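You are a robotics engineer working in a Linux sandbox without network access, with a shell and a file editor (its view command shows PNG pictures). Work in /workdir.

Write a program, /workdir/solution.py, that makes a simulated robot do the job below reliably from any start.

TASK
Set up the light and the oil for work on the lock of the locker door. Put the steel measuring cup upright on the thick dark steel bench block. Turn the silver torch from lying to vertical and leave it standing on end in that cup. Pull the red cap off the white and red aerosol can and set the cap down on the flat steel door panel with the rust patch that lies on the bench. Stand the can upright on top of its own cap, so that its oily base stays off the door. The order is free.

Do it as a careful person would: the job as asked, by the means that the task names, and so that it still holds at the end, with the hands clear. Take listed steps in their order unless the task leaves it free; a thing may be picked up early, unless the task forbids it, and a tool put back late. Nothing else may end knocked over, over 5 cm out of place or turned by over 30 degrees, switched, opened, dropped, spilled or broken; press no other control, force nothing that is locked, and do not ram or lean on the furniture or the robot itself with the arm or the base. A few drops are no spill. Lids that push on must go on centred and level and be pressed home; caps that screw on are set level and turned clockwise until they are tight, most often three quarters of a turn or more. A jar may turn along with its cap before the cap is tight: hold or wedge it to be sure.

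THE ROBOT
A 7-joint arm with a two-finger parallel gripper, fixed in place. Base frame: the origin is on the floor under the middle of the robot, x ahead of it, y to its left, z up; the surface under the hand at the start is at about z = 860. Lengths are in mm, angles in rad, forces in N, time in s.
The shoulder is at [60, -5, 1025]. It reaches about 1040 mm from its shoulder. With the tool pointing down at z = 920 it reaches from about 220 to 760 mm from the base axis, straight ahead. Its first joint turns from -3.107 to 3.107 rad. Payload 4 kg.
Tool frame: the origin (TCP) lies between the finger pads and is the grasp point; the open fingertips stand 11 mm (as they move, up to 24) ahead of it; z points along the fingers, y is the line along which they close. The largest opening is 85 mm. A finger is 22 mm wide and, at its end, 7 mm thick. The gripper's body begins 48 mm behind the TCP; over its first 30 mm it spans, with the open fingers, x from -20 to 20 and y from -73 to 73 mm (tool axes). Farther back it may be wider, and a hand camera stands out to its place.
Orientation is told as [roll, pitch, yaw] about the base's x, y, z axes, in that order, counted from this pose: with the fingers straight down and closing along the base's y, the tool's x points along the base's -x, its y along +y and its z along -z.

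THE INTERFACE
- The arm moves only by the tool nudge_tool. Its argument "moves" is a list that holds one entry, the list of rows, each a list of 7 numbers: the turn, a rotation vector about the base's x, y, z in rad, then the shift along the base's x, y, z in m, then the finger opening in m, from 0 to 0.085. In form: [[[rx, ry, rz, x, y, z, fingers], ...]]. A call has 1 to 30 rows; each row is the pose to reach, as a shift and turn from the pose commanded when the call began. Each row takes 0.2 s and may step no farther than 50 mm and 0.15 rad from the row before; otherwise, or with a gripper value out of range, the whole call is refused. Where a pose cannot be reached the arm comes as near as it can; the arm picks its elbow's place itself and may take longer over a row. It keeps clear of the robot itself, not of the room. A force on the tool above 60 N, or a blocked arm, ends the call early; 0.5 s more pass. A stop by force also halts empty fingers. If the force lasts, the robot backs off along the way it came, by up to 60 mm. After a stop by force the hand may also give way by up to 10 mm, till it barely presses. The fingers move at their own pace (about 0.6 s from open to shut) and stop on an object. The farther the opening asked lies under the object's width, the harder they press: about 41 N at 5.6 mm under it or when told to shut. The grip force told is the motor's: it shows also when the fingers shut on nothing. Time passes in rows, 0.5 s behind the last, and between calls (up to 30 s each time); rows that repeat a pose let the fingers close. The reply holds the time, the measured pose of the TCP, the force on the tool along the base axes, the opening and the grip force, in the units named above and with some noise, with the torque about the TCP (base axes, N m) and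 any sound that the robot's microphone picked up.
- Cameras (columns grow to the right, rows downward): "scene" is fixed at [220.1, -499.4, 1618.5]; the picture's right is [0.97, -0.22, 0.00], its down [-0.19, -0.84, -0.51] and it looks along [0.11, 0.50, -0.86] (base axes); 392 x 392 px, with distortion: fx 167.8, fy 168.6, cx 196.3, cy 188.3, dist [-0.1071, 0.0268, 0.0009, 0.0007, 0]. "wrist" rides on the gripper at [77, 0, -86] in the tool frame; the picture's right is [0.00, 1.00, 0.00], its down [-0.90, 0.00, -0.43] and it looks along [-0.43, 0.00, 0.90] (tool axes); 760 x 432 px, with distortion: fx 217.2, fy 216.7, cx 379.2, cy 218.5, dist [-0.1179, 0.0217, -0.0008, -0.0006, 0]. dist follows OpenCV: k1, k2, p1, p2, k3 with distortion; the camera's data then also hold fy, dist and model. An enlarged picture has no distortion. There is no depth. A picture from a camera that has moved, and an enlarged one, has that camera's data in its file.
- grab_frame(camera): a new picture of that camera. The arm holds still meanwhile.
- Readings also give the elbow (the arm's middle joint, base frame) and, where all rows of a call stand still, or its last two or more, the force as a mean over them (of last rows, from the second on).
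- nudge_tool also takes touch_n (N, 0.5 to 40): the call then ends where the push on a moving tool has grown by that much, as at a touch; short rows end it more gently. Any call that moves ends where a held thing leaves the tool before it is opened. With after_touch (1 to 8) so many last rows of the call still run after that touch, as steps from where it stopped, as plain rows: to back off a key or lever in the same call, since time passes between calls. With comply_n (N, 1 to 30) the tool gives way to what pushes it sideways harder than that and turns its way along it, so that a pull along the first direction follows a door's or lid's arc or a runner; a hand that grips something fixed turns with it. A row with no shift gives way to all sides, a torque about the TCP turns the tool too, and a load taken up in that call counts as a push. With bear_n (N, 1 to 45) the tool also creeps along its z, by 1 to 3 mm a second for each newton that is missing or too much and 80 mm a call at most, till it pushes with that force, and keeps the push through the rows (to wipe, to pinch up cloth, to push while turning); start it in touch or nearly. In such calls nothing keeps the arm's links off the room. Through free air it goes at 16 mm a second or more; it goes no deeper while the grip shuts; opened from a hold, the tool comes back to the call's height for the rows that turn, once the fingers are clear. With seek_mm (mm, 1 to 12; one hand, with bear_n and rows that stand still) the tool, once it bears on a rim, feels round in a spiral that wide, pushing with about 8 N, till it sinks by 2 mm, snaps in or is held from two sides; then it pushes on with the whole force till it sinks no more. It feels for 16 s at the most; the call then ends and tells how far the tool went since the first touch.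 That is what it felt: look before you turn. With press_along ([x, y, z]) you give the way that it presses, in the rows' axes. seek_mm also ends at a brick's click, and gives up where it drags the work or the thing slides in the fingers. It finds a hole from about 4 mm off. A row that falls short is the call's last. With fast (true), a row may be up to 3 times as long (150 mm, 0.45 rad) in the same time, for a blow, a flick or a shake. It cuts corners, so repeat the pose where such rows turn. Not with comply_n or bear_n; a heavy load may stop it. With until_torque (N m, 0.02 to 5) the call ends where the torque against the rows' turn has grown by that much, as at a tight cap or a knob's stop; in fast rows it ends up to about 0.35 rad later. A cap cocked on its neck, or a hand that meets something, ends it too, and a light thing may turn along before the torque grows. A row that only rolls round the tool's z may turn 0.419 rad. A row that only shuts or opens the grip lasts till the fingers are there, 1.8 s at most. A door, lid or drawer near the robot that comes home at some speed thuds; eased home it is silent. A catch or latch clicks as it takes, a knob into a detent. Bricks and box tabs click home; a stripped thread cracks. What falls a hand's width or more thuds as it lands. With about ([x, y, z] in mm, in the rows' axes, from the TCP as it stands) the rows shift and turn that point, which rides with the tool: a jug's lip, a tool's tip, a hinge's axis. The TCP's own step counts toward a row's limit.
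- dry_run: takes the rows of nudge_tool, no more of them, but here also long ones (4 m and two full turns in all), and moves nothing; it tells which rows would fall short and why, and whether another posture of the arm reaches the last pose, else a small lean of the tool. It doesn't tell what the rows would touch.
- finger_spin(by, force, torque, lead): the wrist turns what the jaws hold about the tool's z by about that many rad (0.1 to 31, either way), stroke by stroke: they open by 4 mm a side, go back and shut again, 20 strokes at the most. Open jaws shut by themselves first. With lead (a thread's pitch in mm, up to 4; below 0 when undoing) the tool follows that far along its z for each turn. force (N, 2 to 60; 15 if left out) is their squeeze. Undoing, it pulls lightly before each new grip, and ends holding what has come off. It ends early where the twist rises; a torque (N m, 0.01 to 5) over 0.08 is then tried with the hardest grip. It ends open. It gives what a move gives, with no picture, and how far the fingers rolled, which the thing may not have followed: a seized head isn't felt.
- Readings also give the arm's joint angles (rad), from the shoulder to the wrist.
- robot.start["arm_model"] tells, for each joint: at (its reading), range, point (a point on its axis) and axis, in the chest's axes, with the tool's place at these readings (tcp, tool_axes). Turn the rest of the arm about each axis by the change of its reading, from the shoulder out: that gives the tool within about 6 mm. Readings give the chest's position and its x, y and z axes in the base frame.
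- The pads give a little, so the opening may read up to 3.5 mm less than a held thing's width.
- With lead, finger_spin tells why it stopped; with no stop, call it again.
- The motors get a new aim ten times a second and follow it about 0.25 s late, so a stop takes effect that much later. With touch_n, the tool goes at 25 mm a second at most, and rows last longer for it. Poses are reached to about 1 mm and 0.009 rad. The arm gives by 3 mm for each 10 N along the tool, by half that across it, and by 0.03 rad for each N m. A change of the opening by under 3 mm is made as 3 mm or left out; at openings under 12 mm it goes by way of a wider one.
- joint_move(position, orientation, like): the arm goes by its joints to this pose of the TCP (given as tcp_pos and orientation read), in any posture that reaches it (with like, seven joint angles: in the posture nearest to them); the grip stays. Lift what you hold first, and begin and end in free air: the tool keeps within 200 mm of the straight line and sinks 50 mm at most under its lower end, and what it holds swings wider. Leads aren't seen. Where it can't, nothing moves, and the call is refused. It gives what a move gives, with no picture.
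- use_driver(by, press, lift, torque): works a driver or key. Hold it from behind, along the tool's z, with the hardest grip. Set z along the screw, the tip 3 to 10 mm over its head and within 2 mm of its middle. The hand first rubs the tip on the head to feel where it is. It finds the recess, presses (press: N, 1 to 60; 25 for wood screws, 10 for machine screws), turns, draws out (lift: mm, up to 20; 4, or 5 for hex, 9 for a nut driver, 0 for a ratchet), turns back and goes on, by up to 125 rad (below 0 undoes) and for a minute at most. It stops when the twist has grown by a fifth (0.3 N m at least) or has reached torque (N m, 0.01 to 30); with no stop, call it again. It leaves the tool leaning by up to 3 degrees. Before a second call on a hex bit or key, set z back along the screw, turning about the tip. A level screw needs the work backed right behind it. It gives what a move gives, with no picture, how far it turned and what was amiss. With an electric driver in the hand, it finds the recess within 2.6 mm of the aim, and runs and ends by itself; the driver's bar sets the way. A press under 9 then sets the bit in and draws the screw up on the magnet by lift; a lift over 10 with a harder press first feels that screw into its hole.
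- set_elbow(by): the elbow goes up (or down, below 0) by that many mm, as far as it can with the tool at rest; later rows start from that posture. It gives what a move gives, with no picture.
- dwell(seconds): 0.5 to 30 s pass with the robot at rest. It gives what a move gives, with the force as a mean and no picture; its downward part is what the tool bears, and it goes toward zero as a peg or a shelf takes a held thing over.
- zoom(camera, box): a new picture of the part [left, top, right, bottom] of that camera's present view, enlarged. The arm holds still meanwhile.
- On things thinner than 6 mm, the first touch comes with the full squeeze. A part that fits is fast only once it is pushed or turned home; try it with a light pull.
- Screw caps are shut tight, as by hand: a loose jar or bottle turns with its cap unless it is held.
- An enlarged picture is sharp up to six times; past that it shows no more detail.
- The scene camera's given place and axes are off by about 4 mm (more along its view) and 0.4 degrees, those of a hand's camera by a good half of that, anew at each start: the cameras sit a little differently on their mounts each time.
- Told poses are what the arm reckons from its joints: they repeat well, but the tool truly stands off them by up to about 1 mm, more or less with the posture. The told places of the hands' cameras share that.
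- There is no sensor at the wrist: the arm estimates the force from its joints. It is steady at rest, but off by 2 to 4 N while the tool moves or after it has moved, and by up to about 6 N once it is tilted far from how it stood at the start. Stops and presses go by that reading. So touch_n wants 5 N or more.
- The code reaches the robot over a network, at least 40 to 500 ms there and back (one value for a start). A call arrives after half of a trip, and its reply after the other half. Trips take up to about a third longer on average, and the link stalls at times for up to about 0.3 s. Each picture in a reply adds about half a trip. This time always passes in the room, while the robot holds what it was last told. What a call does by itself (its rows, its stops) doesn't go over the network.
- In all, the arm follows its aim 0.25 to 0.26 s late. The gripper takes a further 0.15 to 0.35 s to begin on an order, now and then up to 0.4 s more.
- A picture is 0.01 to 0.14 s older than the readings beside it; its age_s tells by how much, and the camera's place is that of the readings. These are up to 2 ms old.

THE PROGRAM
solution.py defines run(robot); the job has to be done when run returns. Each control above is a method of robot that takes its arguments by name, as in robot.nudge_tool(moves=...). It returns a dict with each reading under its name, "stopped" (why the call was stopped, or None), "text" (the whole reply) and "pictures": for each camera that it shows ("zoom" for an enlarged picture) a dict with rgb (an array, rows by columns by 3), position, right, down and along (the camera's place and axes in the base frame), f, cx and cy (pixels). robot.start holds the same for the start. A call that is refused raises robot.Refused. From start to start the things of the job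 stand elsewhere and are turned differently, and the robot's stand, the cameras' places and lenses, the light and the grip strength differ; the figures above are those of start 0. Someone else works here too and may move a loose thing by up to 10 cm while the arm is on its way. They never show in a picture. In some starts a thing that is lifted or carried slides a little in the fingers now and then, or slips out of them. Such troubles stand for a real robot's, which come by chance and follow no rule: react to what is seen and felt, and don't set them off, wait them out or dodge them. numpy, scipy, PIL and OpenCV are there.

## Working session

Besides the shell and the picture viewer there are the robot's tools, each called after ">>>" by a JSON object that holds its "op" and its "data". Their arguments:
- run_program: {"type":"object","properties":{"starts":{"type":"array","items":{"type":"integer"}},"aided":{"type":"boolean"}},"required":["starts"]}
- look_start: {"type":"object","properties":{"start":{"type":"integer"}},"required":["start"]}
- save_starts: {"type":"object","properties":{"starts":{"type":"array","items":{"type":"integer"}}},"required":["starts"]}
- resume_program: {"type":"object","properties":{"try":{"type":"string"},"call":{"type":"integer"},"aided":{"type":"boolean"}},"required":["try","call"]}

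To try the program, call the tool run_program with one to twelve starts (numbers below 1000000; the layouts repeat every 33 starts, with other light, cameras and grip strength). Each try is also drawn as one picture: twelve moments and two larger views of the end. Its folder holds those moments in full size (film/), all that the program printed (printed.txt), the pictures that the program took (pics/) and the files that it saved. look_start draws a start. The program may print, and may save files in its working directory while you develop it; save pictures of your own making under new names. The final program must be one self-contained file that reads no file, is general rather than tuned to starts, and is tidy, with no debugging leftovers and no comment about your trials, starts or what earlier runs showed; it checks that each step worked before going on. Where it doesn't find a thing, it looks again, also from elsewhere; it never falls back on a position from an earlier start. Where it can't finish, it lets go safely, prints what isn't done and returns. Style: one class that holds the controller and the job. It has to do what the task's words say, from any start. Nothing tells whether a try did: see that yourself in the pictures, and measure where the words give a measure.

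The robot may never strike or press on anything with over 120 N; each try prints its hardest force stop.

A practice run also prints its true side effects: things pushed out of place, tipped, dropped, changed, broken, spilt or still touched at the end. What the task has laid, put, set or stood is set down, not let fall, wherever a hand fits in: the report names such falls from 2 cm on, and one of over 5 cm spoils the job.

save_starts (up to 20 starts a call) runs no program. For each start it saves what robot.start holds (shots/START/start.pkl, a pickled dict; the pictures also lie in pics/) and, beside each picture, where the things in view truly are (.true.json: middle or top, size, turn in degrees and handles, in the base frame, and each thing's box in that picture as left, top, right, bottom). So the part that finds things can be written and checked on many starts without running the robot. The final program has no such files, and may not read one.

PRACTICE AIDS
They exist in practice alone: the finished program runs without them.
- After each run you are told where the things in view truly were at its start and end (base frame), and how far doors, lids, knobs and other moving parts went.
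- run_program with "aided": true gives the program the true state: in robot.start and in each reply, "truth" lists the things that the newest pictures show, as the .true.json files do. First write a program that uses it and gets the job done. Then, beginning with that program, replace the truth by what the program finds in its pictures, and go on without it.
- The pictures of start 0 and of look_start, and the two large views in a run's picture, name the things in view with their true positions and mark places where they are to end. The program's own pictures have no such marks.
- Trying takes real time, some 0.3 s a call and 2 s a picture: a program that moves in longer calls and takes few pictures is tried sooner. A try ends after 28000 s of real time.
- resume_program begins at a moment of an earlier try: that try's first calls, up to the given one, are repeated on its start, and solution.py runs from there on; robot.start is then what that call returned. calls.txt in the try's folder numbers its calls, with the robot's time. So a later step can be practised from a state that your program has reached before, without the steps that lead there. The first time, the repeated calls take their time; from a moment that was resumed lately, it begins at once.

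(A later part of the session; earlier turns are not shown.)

```bash
cd /workdir && sed -n 1,330p core.py
```

```text
"""Sets up the torch and the oil can for work on the locker door.

Lengths are in mm and angles in rad. A pose is a 4 x 4 matrix in the base frame.
"""
import cv2
import numpy as np
from scipy.ndimage import gaussian_filter1d
from scipy.spatial.transform import Rotation

BENCH = 860.0
SHOULDER = np.array([60.0, 0.0, 1025.0])
UPPER_ARM, FOREARM, HAND = 420.8, 314.4, 309.5
JOINT_LOW = np.array([-2.9, -0.6, 0.17, -2.6, 0.25, -2.85])    # without the elbow's swivel
JOINT_HIGH = np.array([2.9, 2.0, 2.45, 2.6, 2.0, 2.85])
MAST = np.array([-60.0, 0.0])   # the elbow swivels aside where it comes near the robot's own mast
REACH = 900.0       # how far from the shoulder a thing on the bench can be taken
OPEN = 85.0
TOUCH = 6.0
HIGH = BENCH + 370  # height of the TCP for overviews
CLUTTER = 40.0      # height that small things on the bench may have
TO_CABINET = 315.0  # free room from the middle of the door panel to the cabinet on its left
TO_LOCKER = 140.0   # and to the locker box behind it
TO_LANE = 215.0     # and from there to the lane: the clear strip between the tools and the bench's edge
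NEAR = 250.0        # how far before its support a thing leaves the lane
SURE = 0.36         # the evidence from which a thing counts as found
FAINT = 0.12        # and that which will do where it is known to be


# -------------------------------------------------------------------- poses

def shift(x=0.0, y=0.0, z=0.0):
    pose = np.eye(4)
    pose[:3, 3] = x, y, z
    return pose


def turn(axes, *angles):
    """Pose (or poses) turned about its own axes, one after the other."""
    pose = np.eye(4)
    for axis, angle in zip(axes, angles):
        i, j = {"X": (1, 2), "Y": (2, 0), "Z": (0, 1)}[axis]
        step = np.tile(np.eye(4), np.shape(angle) + (1, 1))
        step[..., i, i] = step[..., j, j] = np.cos(angle)
        step[..., j, i] = np.sin(angle)
        step[..., i, j] = -np.sin(angle)
        pose = pose @ step
    return pose


def facing(heading, tilt=0.0):
    """Tool pointing down, swung by tilt towards heading, with the camera on that side."""
    return turn("ZYZ", heading, np.pi - tilt, np.pi)


def apply(pose, points):
    return points @ np.swapaxes(pose[..., :3, :3], -1, -2) + pose[..., None, :3, 3]


def twisted(twist):
    """The pose that is shifted by the first three numbers and turned by the last three."""
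    return shift(*twist[:3]) @ turn("XYZ", *twist[3:])


def around(count):
    return np.arange(count) * 2 * np.pi / count


def azimuth(point):
    return np.arctan2(point[1] - SHOULDER[1], point[0] - SHOULDER[0])


def gap(a, b):
    """Shift and turn between two poses."""
    return (np.linalg.norm(a[:3, 3] - b[:3, 3]),
            Rotation.from_matrix(a[:3, :3] @ b[:3, :3].T).magnitude())


def between(a, b, step, angle):
    """Even steps from one pose to another, none longer than step or turning more than angle."""
    count = int(np.max(np.divide(gap(a, b), (step, angle)))) + 1
    swing = Rotation.from_matrix(a[:3, :3].T @ b[:3, :3]).as_rotvec()
    shares = np.arange(1, count + 1) / count
    poses = a + shares[:, None, None] * (b - a)
    poses[:, :3, :3] = a[:3, :3] @ Rotation.from_rotvec(shares[:, None] * swing).as_matrix()
    return list(poses)


def level(pose):
    """The turn of a pose about the vertical alone."""
    return turn("Z", np.arctan2(pose[1, 0], pose[0, 0]))


def joints_of(poses):
    """The six joint angles that reach the poses with the elbow straight up."""
    wrist = poses[..., :3, 3] - HAND * poses[..., :3, 2] - SHOULDER
    cosine = ((wrist ** 2).sum(-1) - UPPER_ARM ** 2 - FOREARM ** 2) / (2 * UPPER_ARM * FOREARM)
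    base = np.arctan2(wrist[..., 1], wrist[..., 0])
    elbow = np.arccos(np.clip(cosine, -1, 1))
    shoulder = (np.arctan2(np.hypot(wrist[..., 0], wrist[..., 1]), wrist[..., 2])
                - np.arctan2(FOREARM * np.sin(elbow), UPPER_ARM + FOREARM * np.cos(elbow)))
    rest = np.swapaxes(turn("ZY", base, shoulder + elbow), -1, -2) @ poses
    return np.stack([base, shoulder, elbow, -np.arctan2(rest[..., 1, 2], rest[..., 0, 2]),
                     np.arccos(np.clip(rest[..., 2, 2], -1, 1)),
                     -np.arctan2(-rest[..., 2, 1], rest[..., 2, 0])], -1)


def cramp(joints):
    """How much too near to the mast the elbow stands."""
    elbow = SHOULDER + UPPER_ARM * turn("ZY", joints[..., 0], joints[..., 1])[..., :3, 2]
    return np.maximum(175 - np.linalg.norm(elbow[..., :2] - MAST, axis=-1), 0)


def pose_of(joints):
    base, shoulder, elbow, twist, bend, roll = np.moveaxis(joints, -1, 0)
    return (shift(*SHOULDER) @ turn("ZY", base, shoulder) @ shift(z=UPPER_ARM)
            @ turn("Y", elbow) @ shift(z=FOREARM)
            @ turn("ZYZ", -twist, bend, np.pi - roll) @ shift(z=HAND))


def lathe(*profile):
    """A convex round part, from pairs of height and radius. One pair gives a ring."""
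    return np.array([(r * np.cos(a), r * np.sin(a), z) for z, r in profile for a in around(48)])


def box(xs, ys, zs):
    return np.array([(x, y, z) for x in xs for y in ys for z in zs], float)


# -------------------------------------------------------------------- the things and the hand

# Each thing is a list of convex parts, with its origin in the middle of its base.
SHAPES = {
    "cap": [lathe((0, 32.3), (42.5, 32), (46, 28.5))],
    "can": [lathe((15, 32.5), (127, 32.5), (136, 27.2), (145, 18.5)), lathe((4, 32.5)),
            lathe((126.5, 32.4)), lathe((145.5, 16.7)), lathe((143, 7.9), (160, 7.9))],
    "cup": [lathe((0, 35), (52, 39.3)), lathe((52, 39.3)), box((30, 126), (-8.5, 8.5), (50, 51))],
    "torch": [lathe((1.5, 12.3), (4, 14.4), (115, 14.4)),
              lathe((95, 11), (122, 21.2), (162.5, 21.3), (165, 19.8))],
    "block": [box((-79.4, 79.4), (-54.4, 54.4), (0, 50)), box((-79.4, 79.4), (-54.4, 54.4), (50,))],
    "door": [box((-153.5, 153.5), (-100.5, 100.5), (19, 20))],
}
POINTS = {name: np.vstack(parts) for name, parts in SHAPES.items()}
HEIGHT = {name: points[:, 2].max() for name, points in POINTS.items()}
BAND = lathe((9.5, 32.5))   # the middle of the red band round the foot of the can
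CAP_SEAT = 130.0    # height of the cap's edge on the can
CAP_GRIP = 16.3     # height of the TCP over that edge at which the fingertips bear on the can
CAP_TRIES = (       # offsets from that height; at 4 the cap is only lifted, in case its pop went unheard
    0, -0.6, -1.2, -1.7, -2.2, 4, 1.0, 0.4, -0.3, -0.9, -1.5, -2.0, -2.5, -3.0, 4)
SLABS = ("block", "door")
RESTS = {   # the ways in which each thing may rest on a level surface
    "cap": [shift(), shift(z=32.2) @ turn("Y", np.pi / 2)],
    "can": [shift(), shift(z=32.5) @ turn("Y", np.pi / 2)],
    "torch": [shift(z=14.4) @ turn("Y", np.pi / 2 - 0.055)],
    "cup": [shift()] + [shift(z=35) @ turn("YZ", np.pi / 2 - 0.083, roll) for roll in (-1.32, 1.32)],
    "block": [shift()], "door": [shift()],
}
LEANS = [   # the torch with one end on the bench and the other on something else
    shift(z=low) @ turn("Y", np.pi / 2 - slope)
    for low, slope in ((13, 0.25), (12, 0.5), (55, -0.2), (97, -0.48))]
NESTING = ({"cap", "can"}, {"cup", "torch"})

# The things to be moved, in order, and what each ends on.
SUPPORT = {"cap": "door", "can": "cap", "cup": "block", "torch": "cup"}
SEAT = {"cap": 20.0, "can": 46.0, "cup": 50.0, "torch": 5.0}        # its height over that one's base
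PLAY = {"cap": (124, 71), "can": (6, 6), "cup": (45, 21), "torch": (23, 23)}    # most from the middle
LIFT = {"cap": 62.0, "can": 62.0, "cup": 42.0, "torch": 42.0}       # height to raise it by
OVER = {"cap": 45.0, "can": 25.0, "cup": 30.0, "torch": 65.0}       # height to come in at
OPENING = {"cap": OPEN, "can": OPEN, "cup": 34.0, "torch": 58.0}    # opening to come with
SHUT = {"cap": 57.0, "can": 57.5, "cup": 0.0, "torch": 21.0}        # and to hold it with
SLACK = {   # how far a held thing may shift and turn between two looks, in the tool frame
    "cap": np.array([2, 1.0, 4, 0.002, 0.002, 0.002]),
    "can": np.array([5, 1.0, 5, 0.008, 0.05, 0.008]),
    "cup": np.array([5, 1.5, 5, 0.05, 0.05, 0.008]),
    "torch": np.array([5, 2.0, 4, 0.008, 0.05, 0.02]),
}


def upright(pose):
    return pose[2, 2] > 0.7


def leaning(name, pose):
    return name == "torch" and 0.1 < abs(pose[2, 2]) < 0.7


def tipped(name, pose):
    return name == "cup" and not upright(pose)


def middle_of(name, pose):
    return apply(pose, np.array([[0, 0, HEIGHT[name] / 2]]))[0]


def lowest(name, pose):
    return apply(pose, POINTS[name])[:, 2].min()


def apart(name, a, b):
    """How far a thing has moved between two poses."""
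    points = POINTS[name] if name in SLABS + ("cup",) else np.array([[0, 0, 0], [0, 0, HEIGHT[name]]])
    return np.linalg.norm(apply(a, points) - apply(b, points), axis=-1).max()


def hand_spheres(opening):
    """Middles and radii of spheres that fill the hand, in the tool frame."""
    half = opening / 2
    tip = 24.0 - 13.0 * (opening / OPEN) ** 2.5
    side = [(x, half + 3.5, tip - back, 4.5) for x in (-7, 0, 7) for back in (4, 11)]
    side += [(x, half + 5, tip - back, 7) for x in (-5, 5) for back in (20, 30)]
    side += [(0, half + 12, tip - 44, 15), (0, 12 + 0.7 * half, -48, 20), (0, 32 + 0.65 * half, -62, 19),
             (87, 25, -106, 28), (58, 24, -165, 34)]
    middle = [(0, 0, -76, 30), (-40, 0, -92, 16), (-40, 0, -108, 16), (87, 0, -106, 28)]
    middle += [(0, 0, z, 48) for z in (-125, -170, -215, -260)] + [(0, 0, -310, 58)]
    spheres = np.array(middle + side + [(x, -y, z, r) for x, y, z, r in side], float)
    return spheres[:, :3], spheres[:, 3]


def distance_to(name, pose, points):
    """Distance of points from a thing; below zero inside it."""
    local = (points - pose[:3, 3]) @ pose[:3, :3]
    distance = np.inf
    for part in SHAPES[name]:
        low, high = part.min(0), part.max(0)
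        if high[2] == low[2]:
            continue
        outside = np.abs(local - (low + high) / 2) - (high - low) / 2
        if len(part) > 8:
            radius = np.interp(local[..., 2], part[::48, 2], part[::48, 0])
            outside = np.stack([np.hypot(local[..., 0], local[..., 1]) - radius, outside[..., 2]], -1)
        distance = np.minimum(distance, np.linalg.norm(np.maximum(outside, 0), axis=-1)
                              + np.minimum(outside.max(-1), 0))
    return distance


def hidden(eye, points, spheres, things):
    """Which points are hidden from the eye by spheres or things."""
    length = np.linalg.norm(points - eye, axis=-1, keepdims=True)
    rays = (points - eye) / length
    middles, radii = spheres[0] - eye, spheres[1]
    reach = (middles ** 2).sum(-1) - radii ** 2
    ahead = rays @ middles.T
    blocked = ((ahead ** 2 > reach) & (ahead > 0) & (ahead < length + radii / 2) & (reach > 300)).any(-1)
    for name, pose in things.items():
        way = points[..., None, :] - rays[..., None, :] * (length * np.geomspace(0.004, 0.9, 48))[..., None]
        blocked |= distance_to(name, pose, way).min(-1) < -0.7
    return blocked


def options(pairs):
    """Poses and their costs as two arrays."""
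    poses, costs = zip(*pairs)
    return np.array(poses), np.array(costs, float)


# -------------------------------------------------------------------- finding things in pictures

OFFSETS = np.arange(-26, 26.1, 0.5)     # where edges are sought across an outline, in pixels
FLAT = np.array([1, 1, 0, 0, 0, 0.015])  # how a thing may move on a level surface
FREE = np.array([1, 1, 1, 0.015, 0.015, 0.015])


def slopes_of(colour, brightness):
    return [cv2.Sobel(colour, -1, *way, scale=1 / 8) / brightness for way in ((1, 0), (0, 1))]


def make_view(picture, spheres, mount):
    """An undistorted picture, made ready for finding colours and edges."""
    rgb = cv2.GaussianBlur(picture["rgb"].astype(np.float32), (0, 0), 0.9)
    colour = rgb @ np.array([[1 / 3, 1.5, 0.75], [1 / 3, -1.5, 0.75], [1 / 3, 0, -1.5]], np.float32)
    bright = colour[..., :1] + 12
    slopes = slopes_of(colour, cv2.GaussianBlur(bright, (0, 0), 5)[..., None])
    pose, axes = shift(*picture["position"]), np.c_[picture["right"], picture["down"], picture["along"]]
    pose[:3, :3] = Rotation.from_matrix(axes).as_matrix()
    return {"told": pose, "pose": pose @ mount, "spheres": spheres, "f": picture["f"],
            "middle": np.array([picture["cx"], picture["cy"]]), "size": np.array(rgb.shape[1::-1]),
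            "colour": colour, "slopes": slopes,
            "tint": np.dstack([rgb[..., 0] - rgb[..., 1], rgb[..., 0] - rgb[..., 2]]) / bright,
            "grain": 0.008 + 1.5 * np.median(np.linalg.norm(slopes[0], axis=-1))}


def project(view, points):
    """Pixels and depths of points, and which of them lie inside the picture."""
    local = (points - view["pose"][:3, 3]) @ view["pose"][:3, :3]
    depth = np.maximum(local[..., 2], 10)
    pixels = view["middle"] + view["f"] * local[..., :2] / depth[..., None]
    return pixels, depth, (depth > 10) & ((pixels > 3) & (pixels < view["size"] - 4)).all(-1)


def sample(image, pixels):
    return cv2.remap(image, pixels.astype(np.float32), None, cv2.INTER_LINEAR,
                     borderMode=cv2.BORDER_REPLICATE)


def visible(view, points, things):
    """Which of the points show in a view."""
    seen = project(view, points)[2]
    seen[seen] = ~hidden(view["pose"][:3, 3], points[seen], view["spheres"], things)
    return seen


def outline(view, name, things):
    """Visible points on a thing's outline, with the outward direction of each in the picture."""
    points, normals = [np.zeros((0, 3))], [np.zeros((0, 2))]
    for part in SHAPES[name]:
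        corners = apply(things[name], part)
        pixels, depth, _ = project(view, corners)
        if depth.min() <= 10:
            corners, pixels = corners[depth > 10], pixels[depth > 10]
        if len(corners) < 3:
            continue
        hull = cv2.convexHull(pixels.astype(np.float32), returnPoints=False)[:, 0]
        hull = np.r_[hull, hull[0]]
        sides = np.diff(pixels[hull], axis=0)
        lengths = np.linalg.norm(sides, axis=1) + 1e-9
        ends = np.r_[0, np.cumsum(lengths)]
        marks = np.arange(0, ends[-1] - 0.5, np.clip(ends[-1] / 100, 2.5, 12))
        side = np.searchsorted(ends, marks, "right") - 1
        points.append(np.stack([np.interp(marks, ends, column) for column in corners[hull].T], -1))
        normals.append(sides[side, ::-1] * (1, -1) / lengths[side, None])
    points, normals = np.vstack(points), np.vstack(normals)
    seen = visible(view, points, things)
    return points[seen], normals[seen]


def edges(view, name, points, normals):
    """For each outline point, how clear an edge lies at each offset across the outline."""
    pixels, depth, _ = project(view, points)
    spots = pixels[:, None] + normals[:, None] * OFFSETS[:, None]
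    dx, dy = (sample(slope, spots) for slope in view["slopes"])
    nx, ny = normals.T[:, :, None, None]
```

```bash
cd /workdir && sed -n 330,780p core.py
```

```text
    nx, ny = normals.T[:, :, None, None]
    across, along = dx * nx + dy * ny, dy * nx - dx * ny
    red = across[..., 1]
    if name == "cap":
        across, along = np.minimum(across[..., 1:2], 0) / 2, along[..., 1:2] / 2
    across, along = (across ** 2).sum(-1), (along ** 2).sum(-1)
    clear = np.maximum(across - along, 0) / (across + along + view["grain"] ** 2)
    if name != "cap":
        browner = gaussian_filter1d(sample(view["tint"], spots)[..., 1], 3.0, order=1)
        banding = np.clip(np.abs(red) * 12 - 0.4, 0, 1.2) * (name == "can")
        clear *= np.clip(0.75 + 20 * browner, 0.5, 1.0) + banding
    steep = gaussian_filter1d(across, 1.0)
    clear[:, 1:-1] *= (steep[:, 1:-1] >= steep[:, 2:]) & (steep[:, 1:-1] > steep[:, :-2])
    clear[:, [0, -1]] = 0
    slant = -((pixels - view["middle"]) * normals).sum(-1) / view["f"]
    pull = np.c_[normals, slant] @ view["pose"][:3, :3].T * (view["f"] / depth)[:, None]
    return clear, pull


def leverage(frame, points, pull):
    """How far outline points move across the outline for each shift and turn of a frame."""
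    return np.hstack([pull @ frame[:3, :3], np.cross(points - frame[:3, 3], pull) @ frame[:3, :3]])


def agreement(clear, moves, width):
    """How well each outline point lies on an edge, once moved by so many pixels."""
    near = np.exp(-0.5 * ((OFFSETS[:, None] - OFFSETS) / width) ** 2)
    table = np.minimum(clear @ near, clear.max(-1, keepdims=True))
    columns = np.clip(np.rint((moves - OFFSETS[0]) * 2).astype(int), 0, len(OFFSETS) - 1)
    return table[np.arange(len(clear)), columns]


def settle(effect, clear, search, width=1.5):
    """The mix of motions that best lays an outline on edges; effect tells what each one does."""
    best, random = np.zeros((1, effect.shape[1])), np.random.default_rng(0)
    for scale, blur in ((2.0, 3.0), (0.6, 2.0), (0.3, 1.5), (0.12, 1.0))[:4 * search]:
        steps = scale * random.normal(size=(1500, best.shape[1])) * random.random((1500, 1))
        trials = np.resize(best, steps.shape) + steps
        merit = agreement(clear, trials @ effect.T, blur).mean(-1) - 0.004 * (trials ** 2).sum(-1)
        best = trials[np.argsort(-merit)[:50]]
    mix = best[0]
    for width in np.geomspace(width, 1.0, 10):
        weights = clear * np.exp(-0.5 * ((OFFSETS - (effect @ mix)[:, None]) / width) ** 2)
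        total = weights.sum(-1) + 1e-9
        trust = effect.T * total / (total + 0.2) / 4
        mix = np.linalg.solve(trust @ effect + np.eye(len(mix)), trust @ (weights @ OFFSETS / total))
    return mix


def fit(views, name, things, spread, frame=None):
    """Fits a thing's pose to the edges; spread tells how far it may shift and turn in the frame."""
    pose = things[name]
    if frame is None:
        frame = shift(*middle_of(name, pose))
    for search in (True, True, False):
        effects, clears = [], []
        for view in views:
            points, normals = outline(view, name, {**things, name: pose})
            if len(points):
                clear, pull = edges(view, name, points, normals)
                effects.append(leverage(frame, points, pull) * spread)
                clears.append(clear)
        if sum(map(len, clears)) < 15:
            break
        mix = settle(np.vstack(effects), np.vstack(clears), search)
        pose = frame @ twisted(mix * spread) @ np.linalg.inv(frame) @ pose
        spread = spread * 0.6
    return pose


def calibrate(views, things):
    """Fits a camera's mounting error, and the places of the things, to its views."""
    things, mount = dict(things), np.linalg.inv(views[0]["told"]) @ views[0]["pose"]
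    spread = np.array([2.5, 2.5, 2.5, 0.005, 0.005, 0.005])
    for width in (5.0, 3.0, 1.5, 1.2):
        effects, clears = [], []
        frames = {name: shift(*things[name][:3, 3]) for name in things}
        for view in views:
            view["pose"] = view["told"] @ mount
            for name in things:
                points, normals = outline(view, name, things)
                if len(points):
                    clear, pull = edges(view, name, points, normals)
                    own = leverage(frames[name], points, pull) * 5 * FLAT
                    effects.append(np.hstack([-leverage(view["pose"], points, pull) * spread]
                                             + [own * (other == name) for other in things]))
                    clears.append(clear)
        if not effects:
            break
        mix = settle(np.vstack(effects), np.vstack(clears), False, width).reshape(-1, 6)
        mount = mount @ twisted(mix[0] * spread)
        for name, own in zip(things, mix[1:]):
            things[name] = frames[name] @ twisted(own * 5 * FLAT) @ np.linalg.inv(frames[name]) @ things[name]
    return mount, things


def own_colour(name, tint):
    """From 0 to 1, how much a tint is the thing's own: red for the cap, else steel and not wood."""
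    return np.clip((tint[..., 0] - 0.4) / 0.4 if name == "cap" else (0.36 - tint[..., 1]) / 0.26, 0, 1)


def banded(views, things):
    """The share of the can's band that looks red; a half where too little of it shows."""
    band, red, area = apply(things["can"], BAND), 1.5, 3.0
    for view in views:
        pixels, upper = (project(view, band + things["can"][:3, 2] * up)[0] for up in (0, 5))
        weights = np.clip(np.linalg.norm(upper - pixels, axis=1) - 2, 0, 1) * visible(view, band, things)
        red += weights @ own_colour("cap", sample(view["tint"], pixels[None])[0])
        area += weights.sum()
    return red / area


def on_slab_edge(view, points, things):
    """Which points fall on the outline of the door or the block in a view."""
    pixels, near = project(view, points)[0], np.zeros(len(points), bool)
    for slab in set(SLABS) & set(things):
        corners, depth, _ = project(view, apply(things[slab], SHAPES[slab][0]))
        if depth.min() > 10:
            hull = cv2.convexHull(corners.astype(np.float32))
            near |= np.abs([cv2.pointPolygonTest(hull, pixel.tolist(), True) for pixel in pixels]) < 2
    return near


def evidence(views, name, things):
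    """How far the edges and colours in the views bear out a thing's pose, from 0 to about 1."""
    edge, colour, contrast, count = 0.0, 0.0, 0.0, 0
    for view in views:
        points, normals = outline(view, name, things)
        if len(points):
            clear, pull = edges(view, name, points, normals)
            beside = agreement(clear, np.arange(-12, 13, 2)[:, None] + np.zeros(len(points)), 1.3)
            across = np.r_[-7:-2, 3:8] * np.linalg.norm(pull, axis=1, keepdims=True)
            spots = project(view, points)[0][:, None] + normals[:, None] * across[..., None]
            tint = sample(view["tint"], spots)
            step = (tint[:, 5:].mean(1) - tint[:, :5].mean(1)) @ ((-2, 0) if name == "cap" else (0, 6))
            own = ~on_slab_edge(view, points, things) if name in SUPPORT else np.ones(len(points))
            edge += own @ (beside[6] - beside.mean(0))
            colour += own_colour(name, tint[:, :5]).mean(-1).sum()
            contrast += own @ np.clip(step, 0, 1)
            count += len(points)
    sureness = (edge + 0.4 * contrast) / (count + 20) * min(0.2 + 1.2 * colour / max(count, 1), 1)
    return sureness * (0.3 + 1.4 * banded(views, things) if name == "can" else 1)


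def can_stayed(before, after, can, lift):
    """Whether the can's side looks clearly more as if it stood still between two views than lifted."""
    side = azimuth(before["pose"][:3, 3] - can[:3, 3] + SHOULDER) + np.linspace(-0.8, 0.8, 25)
    points = np.array([[(32 * np.cos(a), 32 * np.sin(a), z) for a in side] for z in range(20, 122, 2)])
    points += can[:3, 3]
    pairs = (before, points), (after, points), (after, apply(lift, points))
    first, stayed, lifted = (np.log(sample(view["colour"], project(view, spots)[0])[..., 0] + 12)
                             for view, spots in pairs)
    return np.std(stayed - first) < 0.7 * np.std(lifted - first)


def candidates(views, name, pose, reach, count=16):
    """Likely poses of a thing that rests as in the pose, found in a plan of the bench around it."""
    cell = 3.0 if reach < 300 else 4.0
    rest = shift(*-pose[:2, 3]) @ pose
    corners = apply(rest, POINTS[name])
    height = corners[:, 2].max() - 35 * (name == "can") if upright(pose) else corners[:, 2].mean()
    height += 12 * tipped(name, pose)   # its lower flanks mirror the bench
    half = int(np.linalg.norm(corners[:, :2], axis=1).max() / cell) + 6
    steps = np.arange(-int(reach / cell) - half, int(reach / cell) + half + 1) * cell
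    grid = np.stack(np.broadcast_arrays(pose[0, 3] + steps, pose[1, 3] + steps[:, None], height), -1)
    plan, weight = 0.0, 0.2
    for view in views:
        pixels, seen = project(view, grid)[0], visible(view, grid, {})
        colour = sample(view["colour"], pixels)
        dx, dy = slopes_of(colour, colour[..., :1] + 12)
        total = (dx ** 2 + dy ** 2).sum(-1) + 0.06 ** 2
        layers = [(dx ** 2 - dy ** 2).sum(-1) / total, (2 * dx * dy).sum(-1) / total,
                  own_colour(name, sample(view["tint"], pixels)) - 0.5]
        plan = plan + seen[..., None] * np.dstack(layers)
        weight = weight + seen[..., None]
    plan = (plan / weight).astype(np.float32)
    yaws = around(1 if name in ("cap", "can", "torch") and upright(pose) else 48)
    yaws, scores = yaws[:24] - np.pi / 2 if name in SLABS else yaws, []
    for yaw in yaws:
        mask = np.zeros((2 * half + 1,) * 2, np.uint8)
        for part in SHAPES[name]:
            flat = (apply(turn("Z", yaw) @ rest, part)[:, :2] / cell + half) * 16
            cv2.fillConvexPoly(mask, cv2.convexHull(flat.astype(np.int32)), 1, shift=4)
        ring = cv2.dilate(mask, cv2.getStructuringElement(cv2.MORPH_ELLIPSE, (9, 9))) - mask
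        dy, dx = np.gradient(cv2.GaussianBlur(mask.astype(np.float32), (0, 0), 0.8))
        steep = np.hypot(dx, dy) + 1e-9
        kernels = ((dx ** 2 - dy ** 2) / steep / steep.sum(), 2 * dx * dy / steep / steep.sum(),
                   0.7 * (mask / mask.sum() - ring / ring.sum()))
        scores.append(sum(cv2.filter2D(plan[..., i], -1, kernel) for i, kernel in enumerate(kernels)))
    scores = np.array(scores)[:, half:-half, half:-half]
    grid, found = grid[half:-half, half:-half], []
    scores[:, np.linalg.norm(grid[..., :2] - SHOULDER[:2], axis=-1) > REACH] = -9
    for _ in range(count):
        index, row, column = np.unravel_index(scores.argmax(), scores.shape)
        found.append((scores.max(), shift(*grid[row, column, :2]) @ turn("Z", yaws[index]) @ rest))
        similar = np.cos(yaws - yaws[index]) > (-2 if name in SLABS else 0.8 * tipped(name, pose))
        scores[similar[:, None, None] & (np.linalg.norm(grid - grid[row, column], axis=-1) < 45)] = -9
    return found


class Job:
    """Drives the arm through the job. A step that goes wrong raises RuntimeError."""

    def __init__(self, robot):
        self.robot = robot
        self.things = {}        # name -> pose
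        self.homes = {}         # name -> pose in which it may be put back, to be gripped anew
        self.placed = set()     # names of the things that were set down in their places
        self.checked = set()    # names of the things seen in their places since the last grip
        self.lost = set()       # names of the things that have to be searched for
        self.capped = True      # whether the cap sits on the can
        self.held = None        # name of the thing in the fingers
        self.in_hand = None     # its pose in the tool frame
        self.taken = None       # its pose when it was gripped
        self.walls = []         # (point, normal) of planes that the hand stays in front of
        self.lane = None        # a pose on the lane, with x along it and y away from the bench's edge
        self.shunned = []       # tool poses that the arm could not get to
        self.mount = np.eye(4)  # how the hand's camera sits off its told place
        self.view = None        # the last view of that camera
        self.eye = None         # its pose in the tool frame
        self.opening = OPEN     # opening that the fingers are told
        self.gape = OPEN        # opening with which the thing in work is taken and let go
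        self.note(robot.start)

    # ---------------------------------------------------------------- moving the arm

    def note(self, reply):
        self.reply = reply
        self.tool = (shift(*reply["tcp_pos"]) @ turn("ZYX", *reply["orientation"][::-1])
                     @ np.diag([-1.0, 1, -1, 1]))
        if self.held:
            self.things[self.held] = self.tool @ self.in_hand

    def rows(self, poses, **settings):
        """Runs tool poses as rows. Tells whether a touch ended them."""
        poses = [step for a, b in zip([self.tool, *poses], poses) for step in between(a, b, 48, 0.145)]
        for first in range(0, len(poses), 30):
            part = poses[first:first + 30]
            rows = [[*Rotation.from_matrix(pose[:3, :3] @ self.tool[:3, :3].T).as_rotvec(),
                     *(pose[:3, 3] - self.tool[:3, 3]) / 1000, self.opening / 1000] for pose in part]
            self.note(self.robot.nudge_tool(moves=[np.array(rows).tolist()], **settings))
            stopped = self.reply["stopped"] or ""
            if self.held and ("left the tool" in stopped or not self.gripping(self.held)):
                name, self.held = self.held, None
                self.things[name] = shift(z=BENCH - lowest(name, self.things[name])) @ self.things[name]
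                raise RuntimeError(f"the {name} has left the fingers")
            if "as much as was asked" in stopped:
                return True
            if gap(self.tool, part[-1])[0] > (4 if stopped else 25):
                raise RuntimeError(f"the arm {stopped or 'fell short'}")
        return False

    def gripping(self, name):
        return self.reply["width"] > SHUT[name] + 1.5 and self.reply["grasp_force"] > 8

    def fingers(self, opening):
        self.opening = min(opening, OPEN)
        self.rows([self.tool] * 2)

    @staticmethod
    def reachable(pose):
        """The pose, leaned away from the robot as far as it takes to reach out to it."""
        heading, leans = azimuth(pose[:3, 3]), np.arange(0, 0.9, 0.005)
        leaned = turn("ZYZ", heading, -leans, -heading) @ pose
        leaned[:, :3, 3] = pose[:3, 3]
        joints = joints_of(leaned)
        excess = 9 * (joints[:, 2] < JOINT_LOW[2]) + np.maximum(joints[:, 4] - JOINT_HIGH[4], 0)
        return leaned[np.argmin(excess + 0.6 * leans)]

    def straight(self, goal, step=20.0, **settings):
        """Moves the TCP along a line. Tells whether a touch ended the move."""
        return self.rows([self.reachable(pose) for pose in between(self.tool, goal, step, 0.05)], **settings)

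    def clearance(self, poses, opening, skip=(), load=None, floor=BENCH + CLUTTER):
        """Least distance of the hand, and of a load in it, from all that is known."""
        middles, radii = hand_spheres(opening)
        if load is not None:
            middles, radii = np.vstack([middles, load]), np.r_[radii, np.zeros(len(load))]
        points = apply(poses, middles)
        floors = np.where(radii > 15, BENCH + CLUTTER, floor)
        from_column = np.linalg.norm(points[..., :2] - SHOULDER[:2], axis=-1) - 90
        free = np.minimum(points[..., 2] - floors, from_column)
        for point, normal in self.walls:
            free = np.minimum(free, (points - point) @ normal)
        for name, pose in self.things.items():
            if name not in skip:
                free = np.minimum(free, distance_to(name, pose, points))
        return (free - radii).min(-1)

    def room(self, poses, floor=BENCH + CLUTTER):
        """The clearance of the hand as it is, with what it holds."""
        if self.held:
            load = apply(self.in_hand, POINTS[self.held][::2])
            return self.clearance(poses, self.reply["width"], (self.held,), load, floor)
        return self.clearance(poses, max(self.opening, self.reply["width"]))

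    def ways_to(self, goal):
        """Ways of closely spaced poses to a goal, the lowest first: direct with a load, then by the joints."""
        climb = goal[2, 3] - self.tool[2, 3]
        for ease in sorted((1, 2, 4), reverse=bool(climb < 0)) if self.held else ():
            way = np.array([self.tool, *between(self.tool, goal, 4, 0.02)])
            way[:, 2, 3] = goal[2, 3] - climb * np.linspace(1, 0, len(way)) ** ease
            if np.isfinite(self.strain(way)).all():
                yield way
        for rise in (0, 25, 50, 80, 120, 170, 230):
            top = min(self.tool[2, 3], goal[2, 3]) + rise
            raised = [self.reachable(shift(z=top - end[2, 3]) @ end) if top > end[2, 3] else end
                      for end in (self.tool, goal)]
            joints = joints_of(np.array([self.tool, *raised, goal]))
            joints[1:3, 1] = np.maximum(joints[1:3, 1], np.minimum(joints[[0, 3], 1], 0.2))
            joints[1:] = np.clip(joints[1:], JOINT_LOW, JOINT_HIGH)
            yield pose_of(np.vstack([np.linspace(a, b, 60) for a, b in zip(joints, joints[1:])]))

    def lack(self, way):
        """How much room is missing along a way; near its ends less will do."""
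        free, places = self.room(way), way[:, :3, 3]
        wanted = [free[end] - 2 + 0.15 * np.linalg.norm(places - places[end], axis=1) for end in (0, -1)]
        return max(np.max(np.minimum(np.minimum(*wanted), 18) - free), 0)

    def travel(self, goal):
        """Goes to a pose on the lowest way that is clear."""
        way = min(self.ways_to(self.reachable(goal)), key=self.lack)
        if self.lack(way) > 10:
            self.shunned.append(goal)
            raise RuntimeError("there is no clear way")
        self.drive(way)

    def drive(self, way):
        """Goes along a way, gently at both ends, with the elbow up; comes back if the arm falls short."""
        steps = np.array([gap(a, b) for a, b in zip(way, way[1:])])
        reached = np.r_[0, np.cumsum(np.max(steps / ((30, 0.1) if self.held else (42, 0.13)), axis=1))]
        total = reached[-1]
        count, ease = int(total) + 4, min(0.9, total / 2)
        marks = np.interp(np.arange(count) + 1, [0, 2, count - 2, count], [0, ease, total - ease, total])
        joints = np.stack([np.interp(marks, reached, angles) for angles in joints_of(way).T], -1)
        poses = [self.tool, *pose_of(joints)]
        try:
            self.rows(poses[1:])
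        except RuntimeError:
            if "out of reach" in self.reply["text"]:
                self.shunned.append(way[-1])
                self.rows(poses[np.argmin([np.dot(gap(self.tool, pose), (1, 200)) for pose in poses])::-1])
            raise
        sag = SHOULDER[2] + UPPER_ARM * np.cos(joints_of(self.tool)[1]) - self.reply["elbow"][2]
        if sag > 12:
            self.note(self.robot.set_elbow(by=float(sag)))

    def swivelled(self):
        return abs(self.reply["joint angles"][2]) > 0.7

    def unwind(self, goal):
        """Goes to a pose high over the bench and takes the plain posture there."""
        angles = Rotation.from_matrix(goal[:3, :3] @ np.diag([-1.0, 1, -1])).as_euler("xyz")
        self.note(self.robot.joint_move(position=goal[:3, 3].tolist(), orientation=angles.tolist(),
                                        like=np.insert(joints_of(goal), 2, 0).tolist()))

    # ---------------------------------------------------------------- looking

    def picture(self, camera):
        height, width = self.robot.start["pictures"][camera]["rgb"].shape[:2]
        return self.robot.zoom(camera=camera, box=[0, 0, width, height])["pictures"]["zoom"]

    def spheres(self, tool, load=None):
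        """Spheres that fill the hand at a tool pose, and the held thing if that is named."""
        middles, radii = hand_spheres(self.reply["width"])
        if load:
            axis = box((0,), (0,), np.arange(8, HEIGHT[load], 8))
            middles = np.vstack([middles, apply(self.in_hand, axis)])
            radii = np.r_[radii, -distance_to(load, np.eye(4), axis)]
        return apply(tool, middles), radii

    def look(self):
        """Takes a new view with the hand's camera."""
        self.view = make_view(self.picture("wrist"), self.spheres(self.tool), self.mount)
        self.eye = np.linalg.inv(self.tool) @ self.view["pose"]
        if self.held and upright(self.things[self.held]) and (self.held != "cap" or self.capped):
            self.follow(self.held)
        self.view["spheres"] = self.spheres(self.tool, self.held)
        return self.view

    def follow(self, name):
        """Notes how the held thing sits in the fingers, where it may have turned or slid down."""
        found = [(max(evidence([self.view], name, self.things), 1.5 * FAINT), self.things[name])]
        for drop in {"cap": (0, 9, 18), "can": (0, 12, 24, 36)}.get(name, (0,)):
            start = shift(z=-drop) @ self.things[name]
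            pose = fit([self.view], name, {**self.things, name: start}, SLACK[name], self.tool)
            found.append((evidence([self.view], name, {**self.things, name: pose}) - 0.003 * drop, pose))
        self.things[name] = max(found, key=lambda entry: entry[0])[1]
        self.in_hand = np.linalg.inv(self.tool) @ self.things[name]

    def possible(self, name, pose):
        """Whether a thing could rest at a pose: borne by something and inside nothing."""
        points, middle = apply(pose, POINTS[name]), middle_of(name, pose)
        low, high = points[:, 2].min(), points[:, 2].max()
        borne = low < BENCH + 8 or name in SLABS or name == "cap" and self.capped
        for other, where in self.things.items():
            if other not in (name, self.held):
                borne = borne or distance_to(other, where, np.array([*middle[:2], low - 0.5])) < 4
                probes = middle + 0.8 * (points - middle)
                top = apply(where, POINTS[other])[:, 2].max()
                probes[:, 2] = np.clip(top - 0.5, low + 8, max(high, low + 8))
                nested = {name, other} in NESTING and upright(pose) and upright(where)
                if not nested and distance_to(other, where, probes).min() < 0:
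                    return False
        return borne

    def doubt(self, name, pose):
        """How much it counts against a pose that it is far from the known one; a lost thing may have spun."""
        known = self.things.get(name, pose)
        shifted = np.linalg.norm(middle_of(name, known) - middle_of(name, pose))
        return np.clip((shifted if name in self.lost else apart(name, known, pose)) / 500 - 0.24, 0, 0.2)

    def locate(self, views, name, guesses, reach, least=SURE):
        """Finds a thing within reach of the guessed poses; at its known pose the least evidence will do."""
        known = self.things.get(name)
        others = {other: pose for other, pose in self.things.items() if not (self.capped and other == "can")}
        found = []
        for guess in guesses:
            likely = candidates(views, name, guess, reach)
            starts = [entry for entry in likely if leaning(name, guess) or self.possible(name, entry[1])]
            starts = starts if tipped(name, guess) else starts[:4]
            for likeness, start in starts + [(likely[0][0] + 0.25, guess)] * (guess is known):
                loose = len(views) > 1 and leaning(name, start)
                pose = fit(views, name, {**others, name: start}, 4 * (FREE if loose else FLAT))
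                sureness = evidence(views, name, {**others, name: pose}) - 0.05 * loose
                if sureness > (least if start is known else SURE):
                    merit = sureness + 0.25 * likeness - self.doubt(name, pose)
                    found.append((merit, pose if sureness > SURE else known))
        if found:
            self.things[name] = pose = max(found, key=lambda entry: entry[0])[1]
            self.lost.discard(name)
            if name == "cap":
                self.capped = pose[2, 3] > BENCH + CAP_SEAT - 10
                if self.capped:
                    self.things["can"] = pose @ shift(z=-CAP_SEAT)
        return bool(found)

    def spot(self, name, least=2 * FAINT):
        """Looks for a thing near its known pose in the last view. Gives how far it has moved."""
        known = self.things[name]
        if not self.locate([self.view], name, [known], 130, least):
            return np.inf
        return apart(name, known, self.things[name])

    def perch(self, heading, distance, spin):
        """A tool pose high over the bench, at least so far from the shoulder."""
        pose = shift(*SHOULDER[:2]) @ turn("Z", heading) @ shift(distance, 0, HIGH) @ facing(spin, 0.3)
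        if cramp(joints_of(pose)):
            return self.perch(heading, distance + 10, spin)
        return self.reachable(pose)
```

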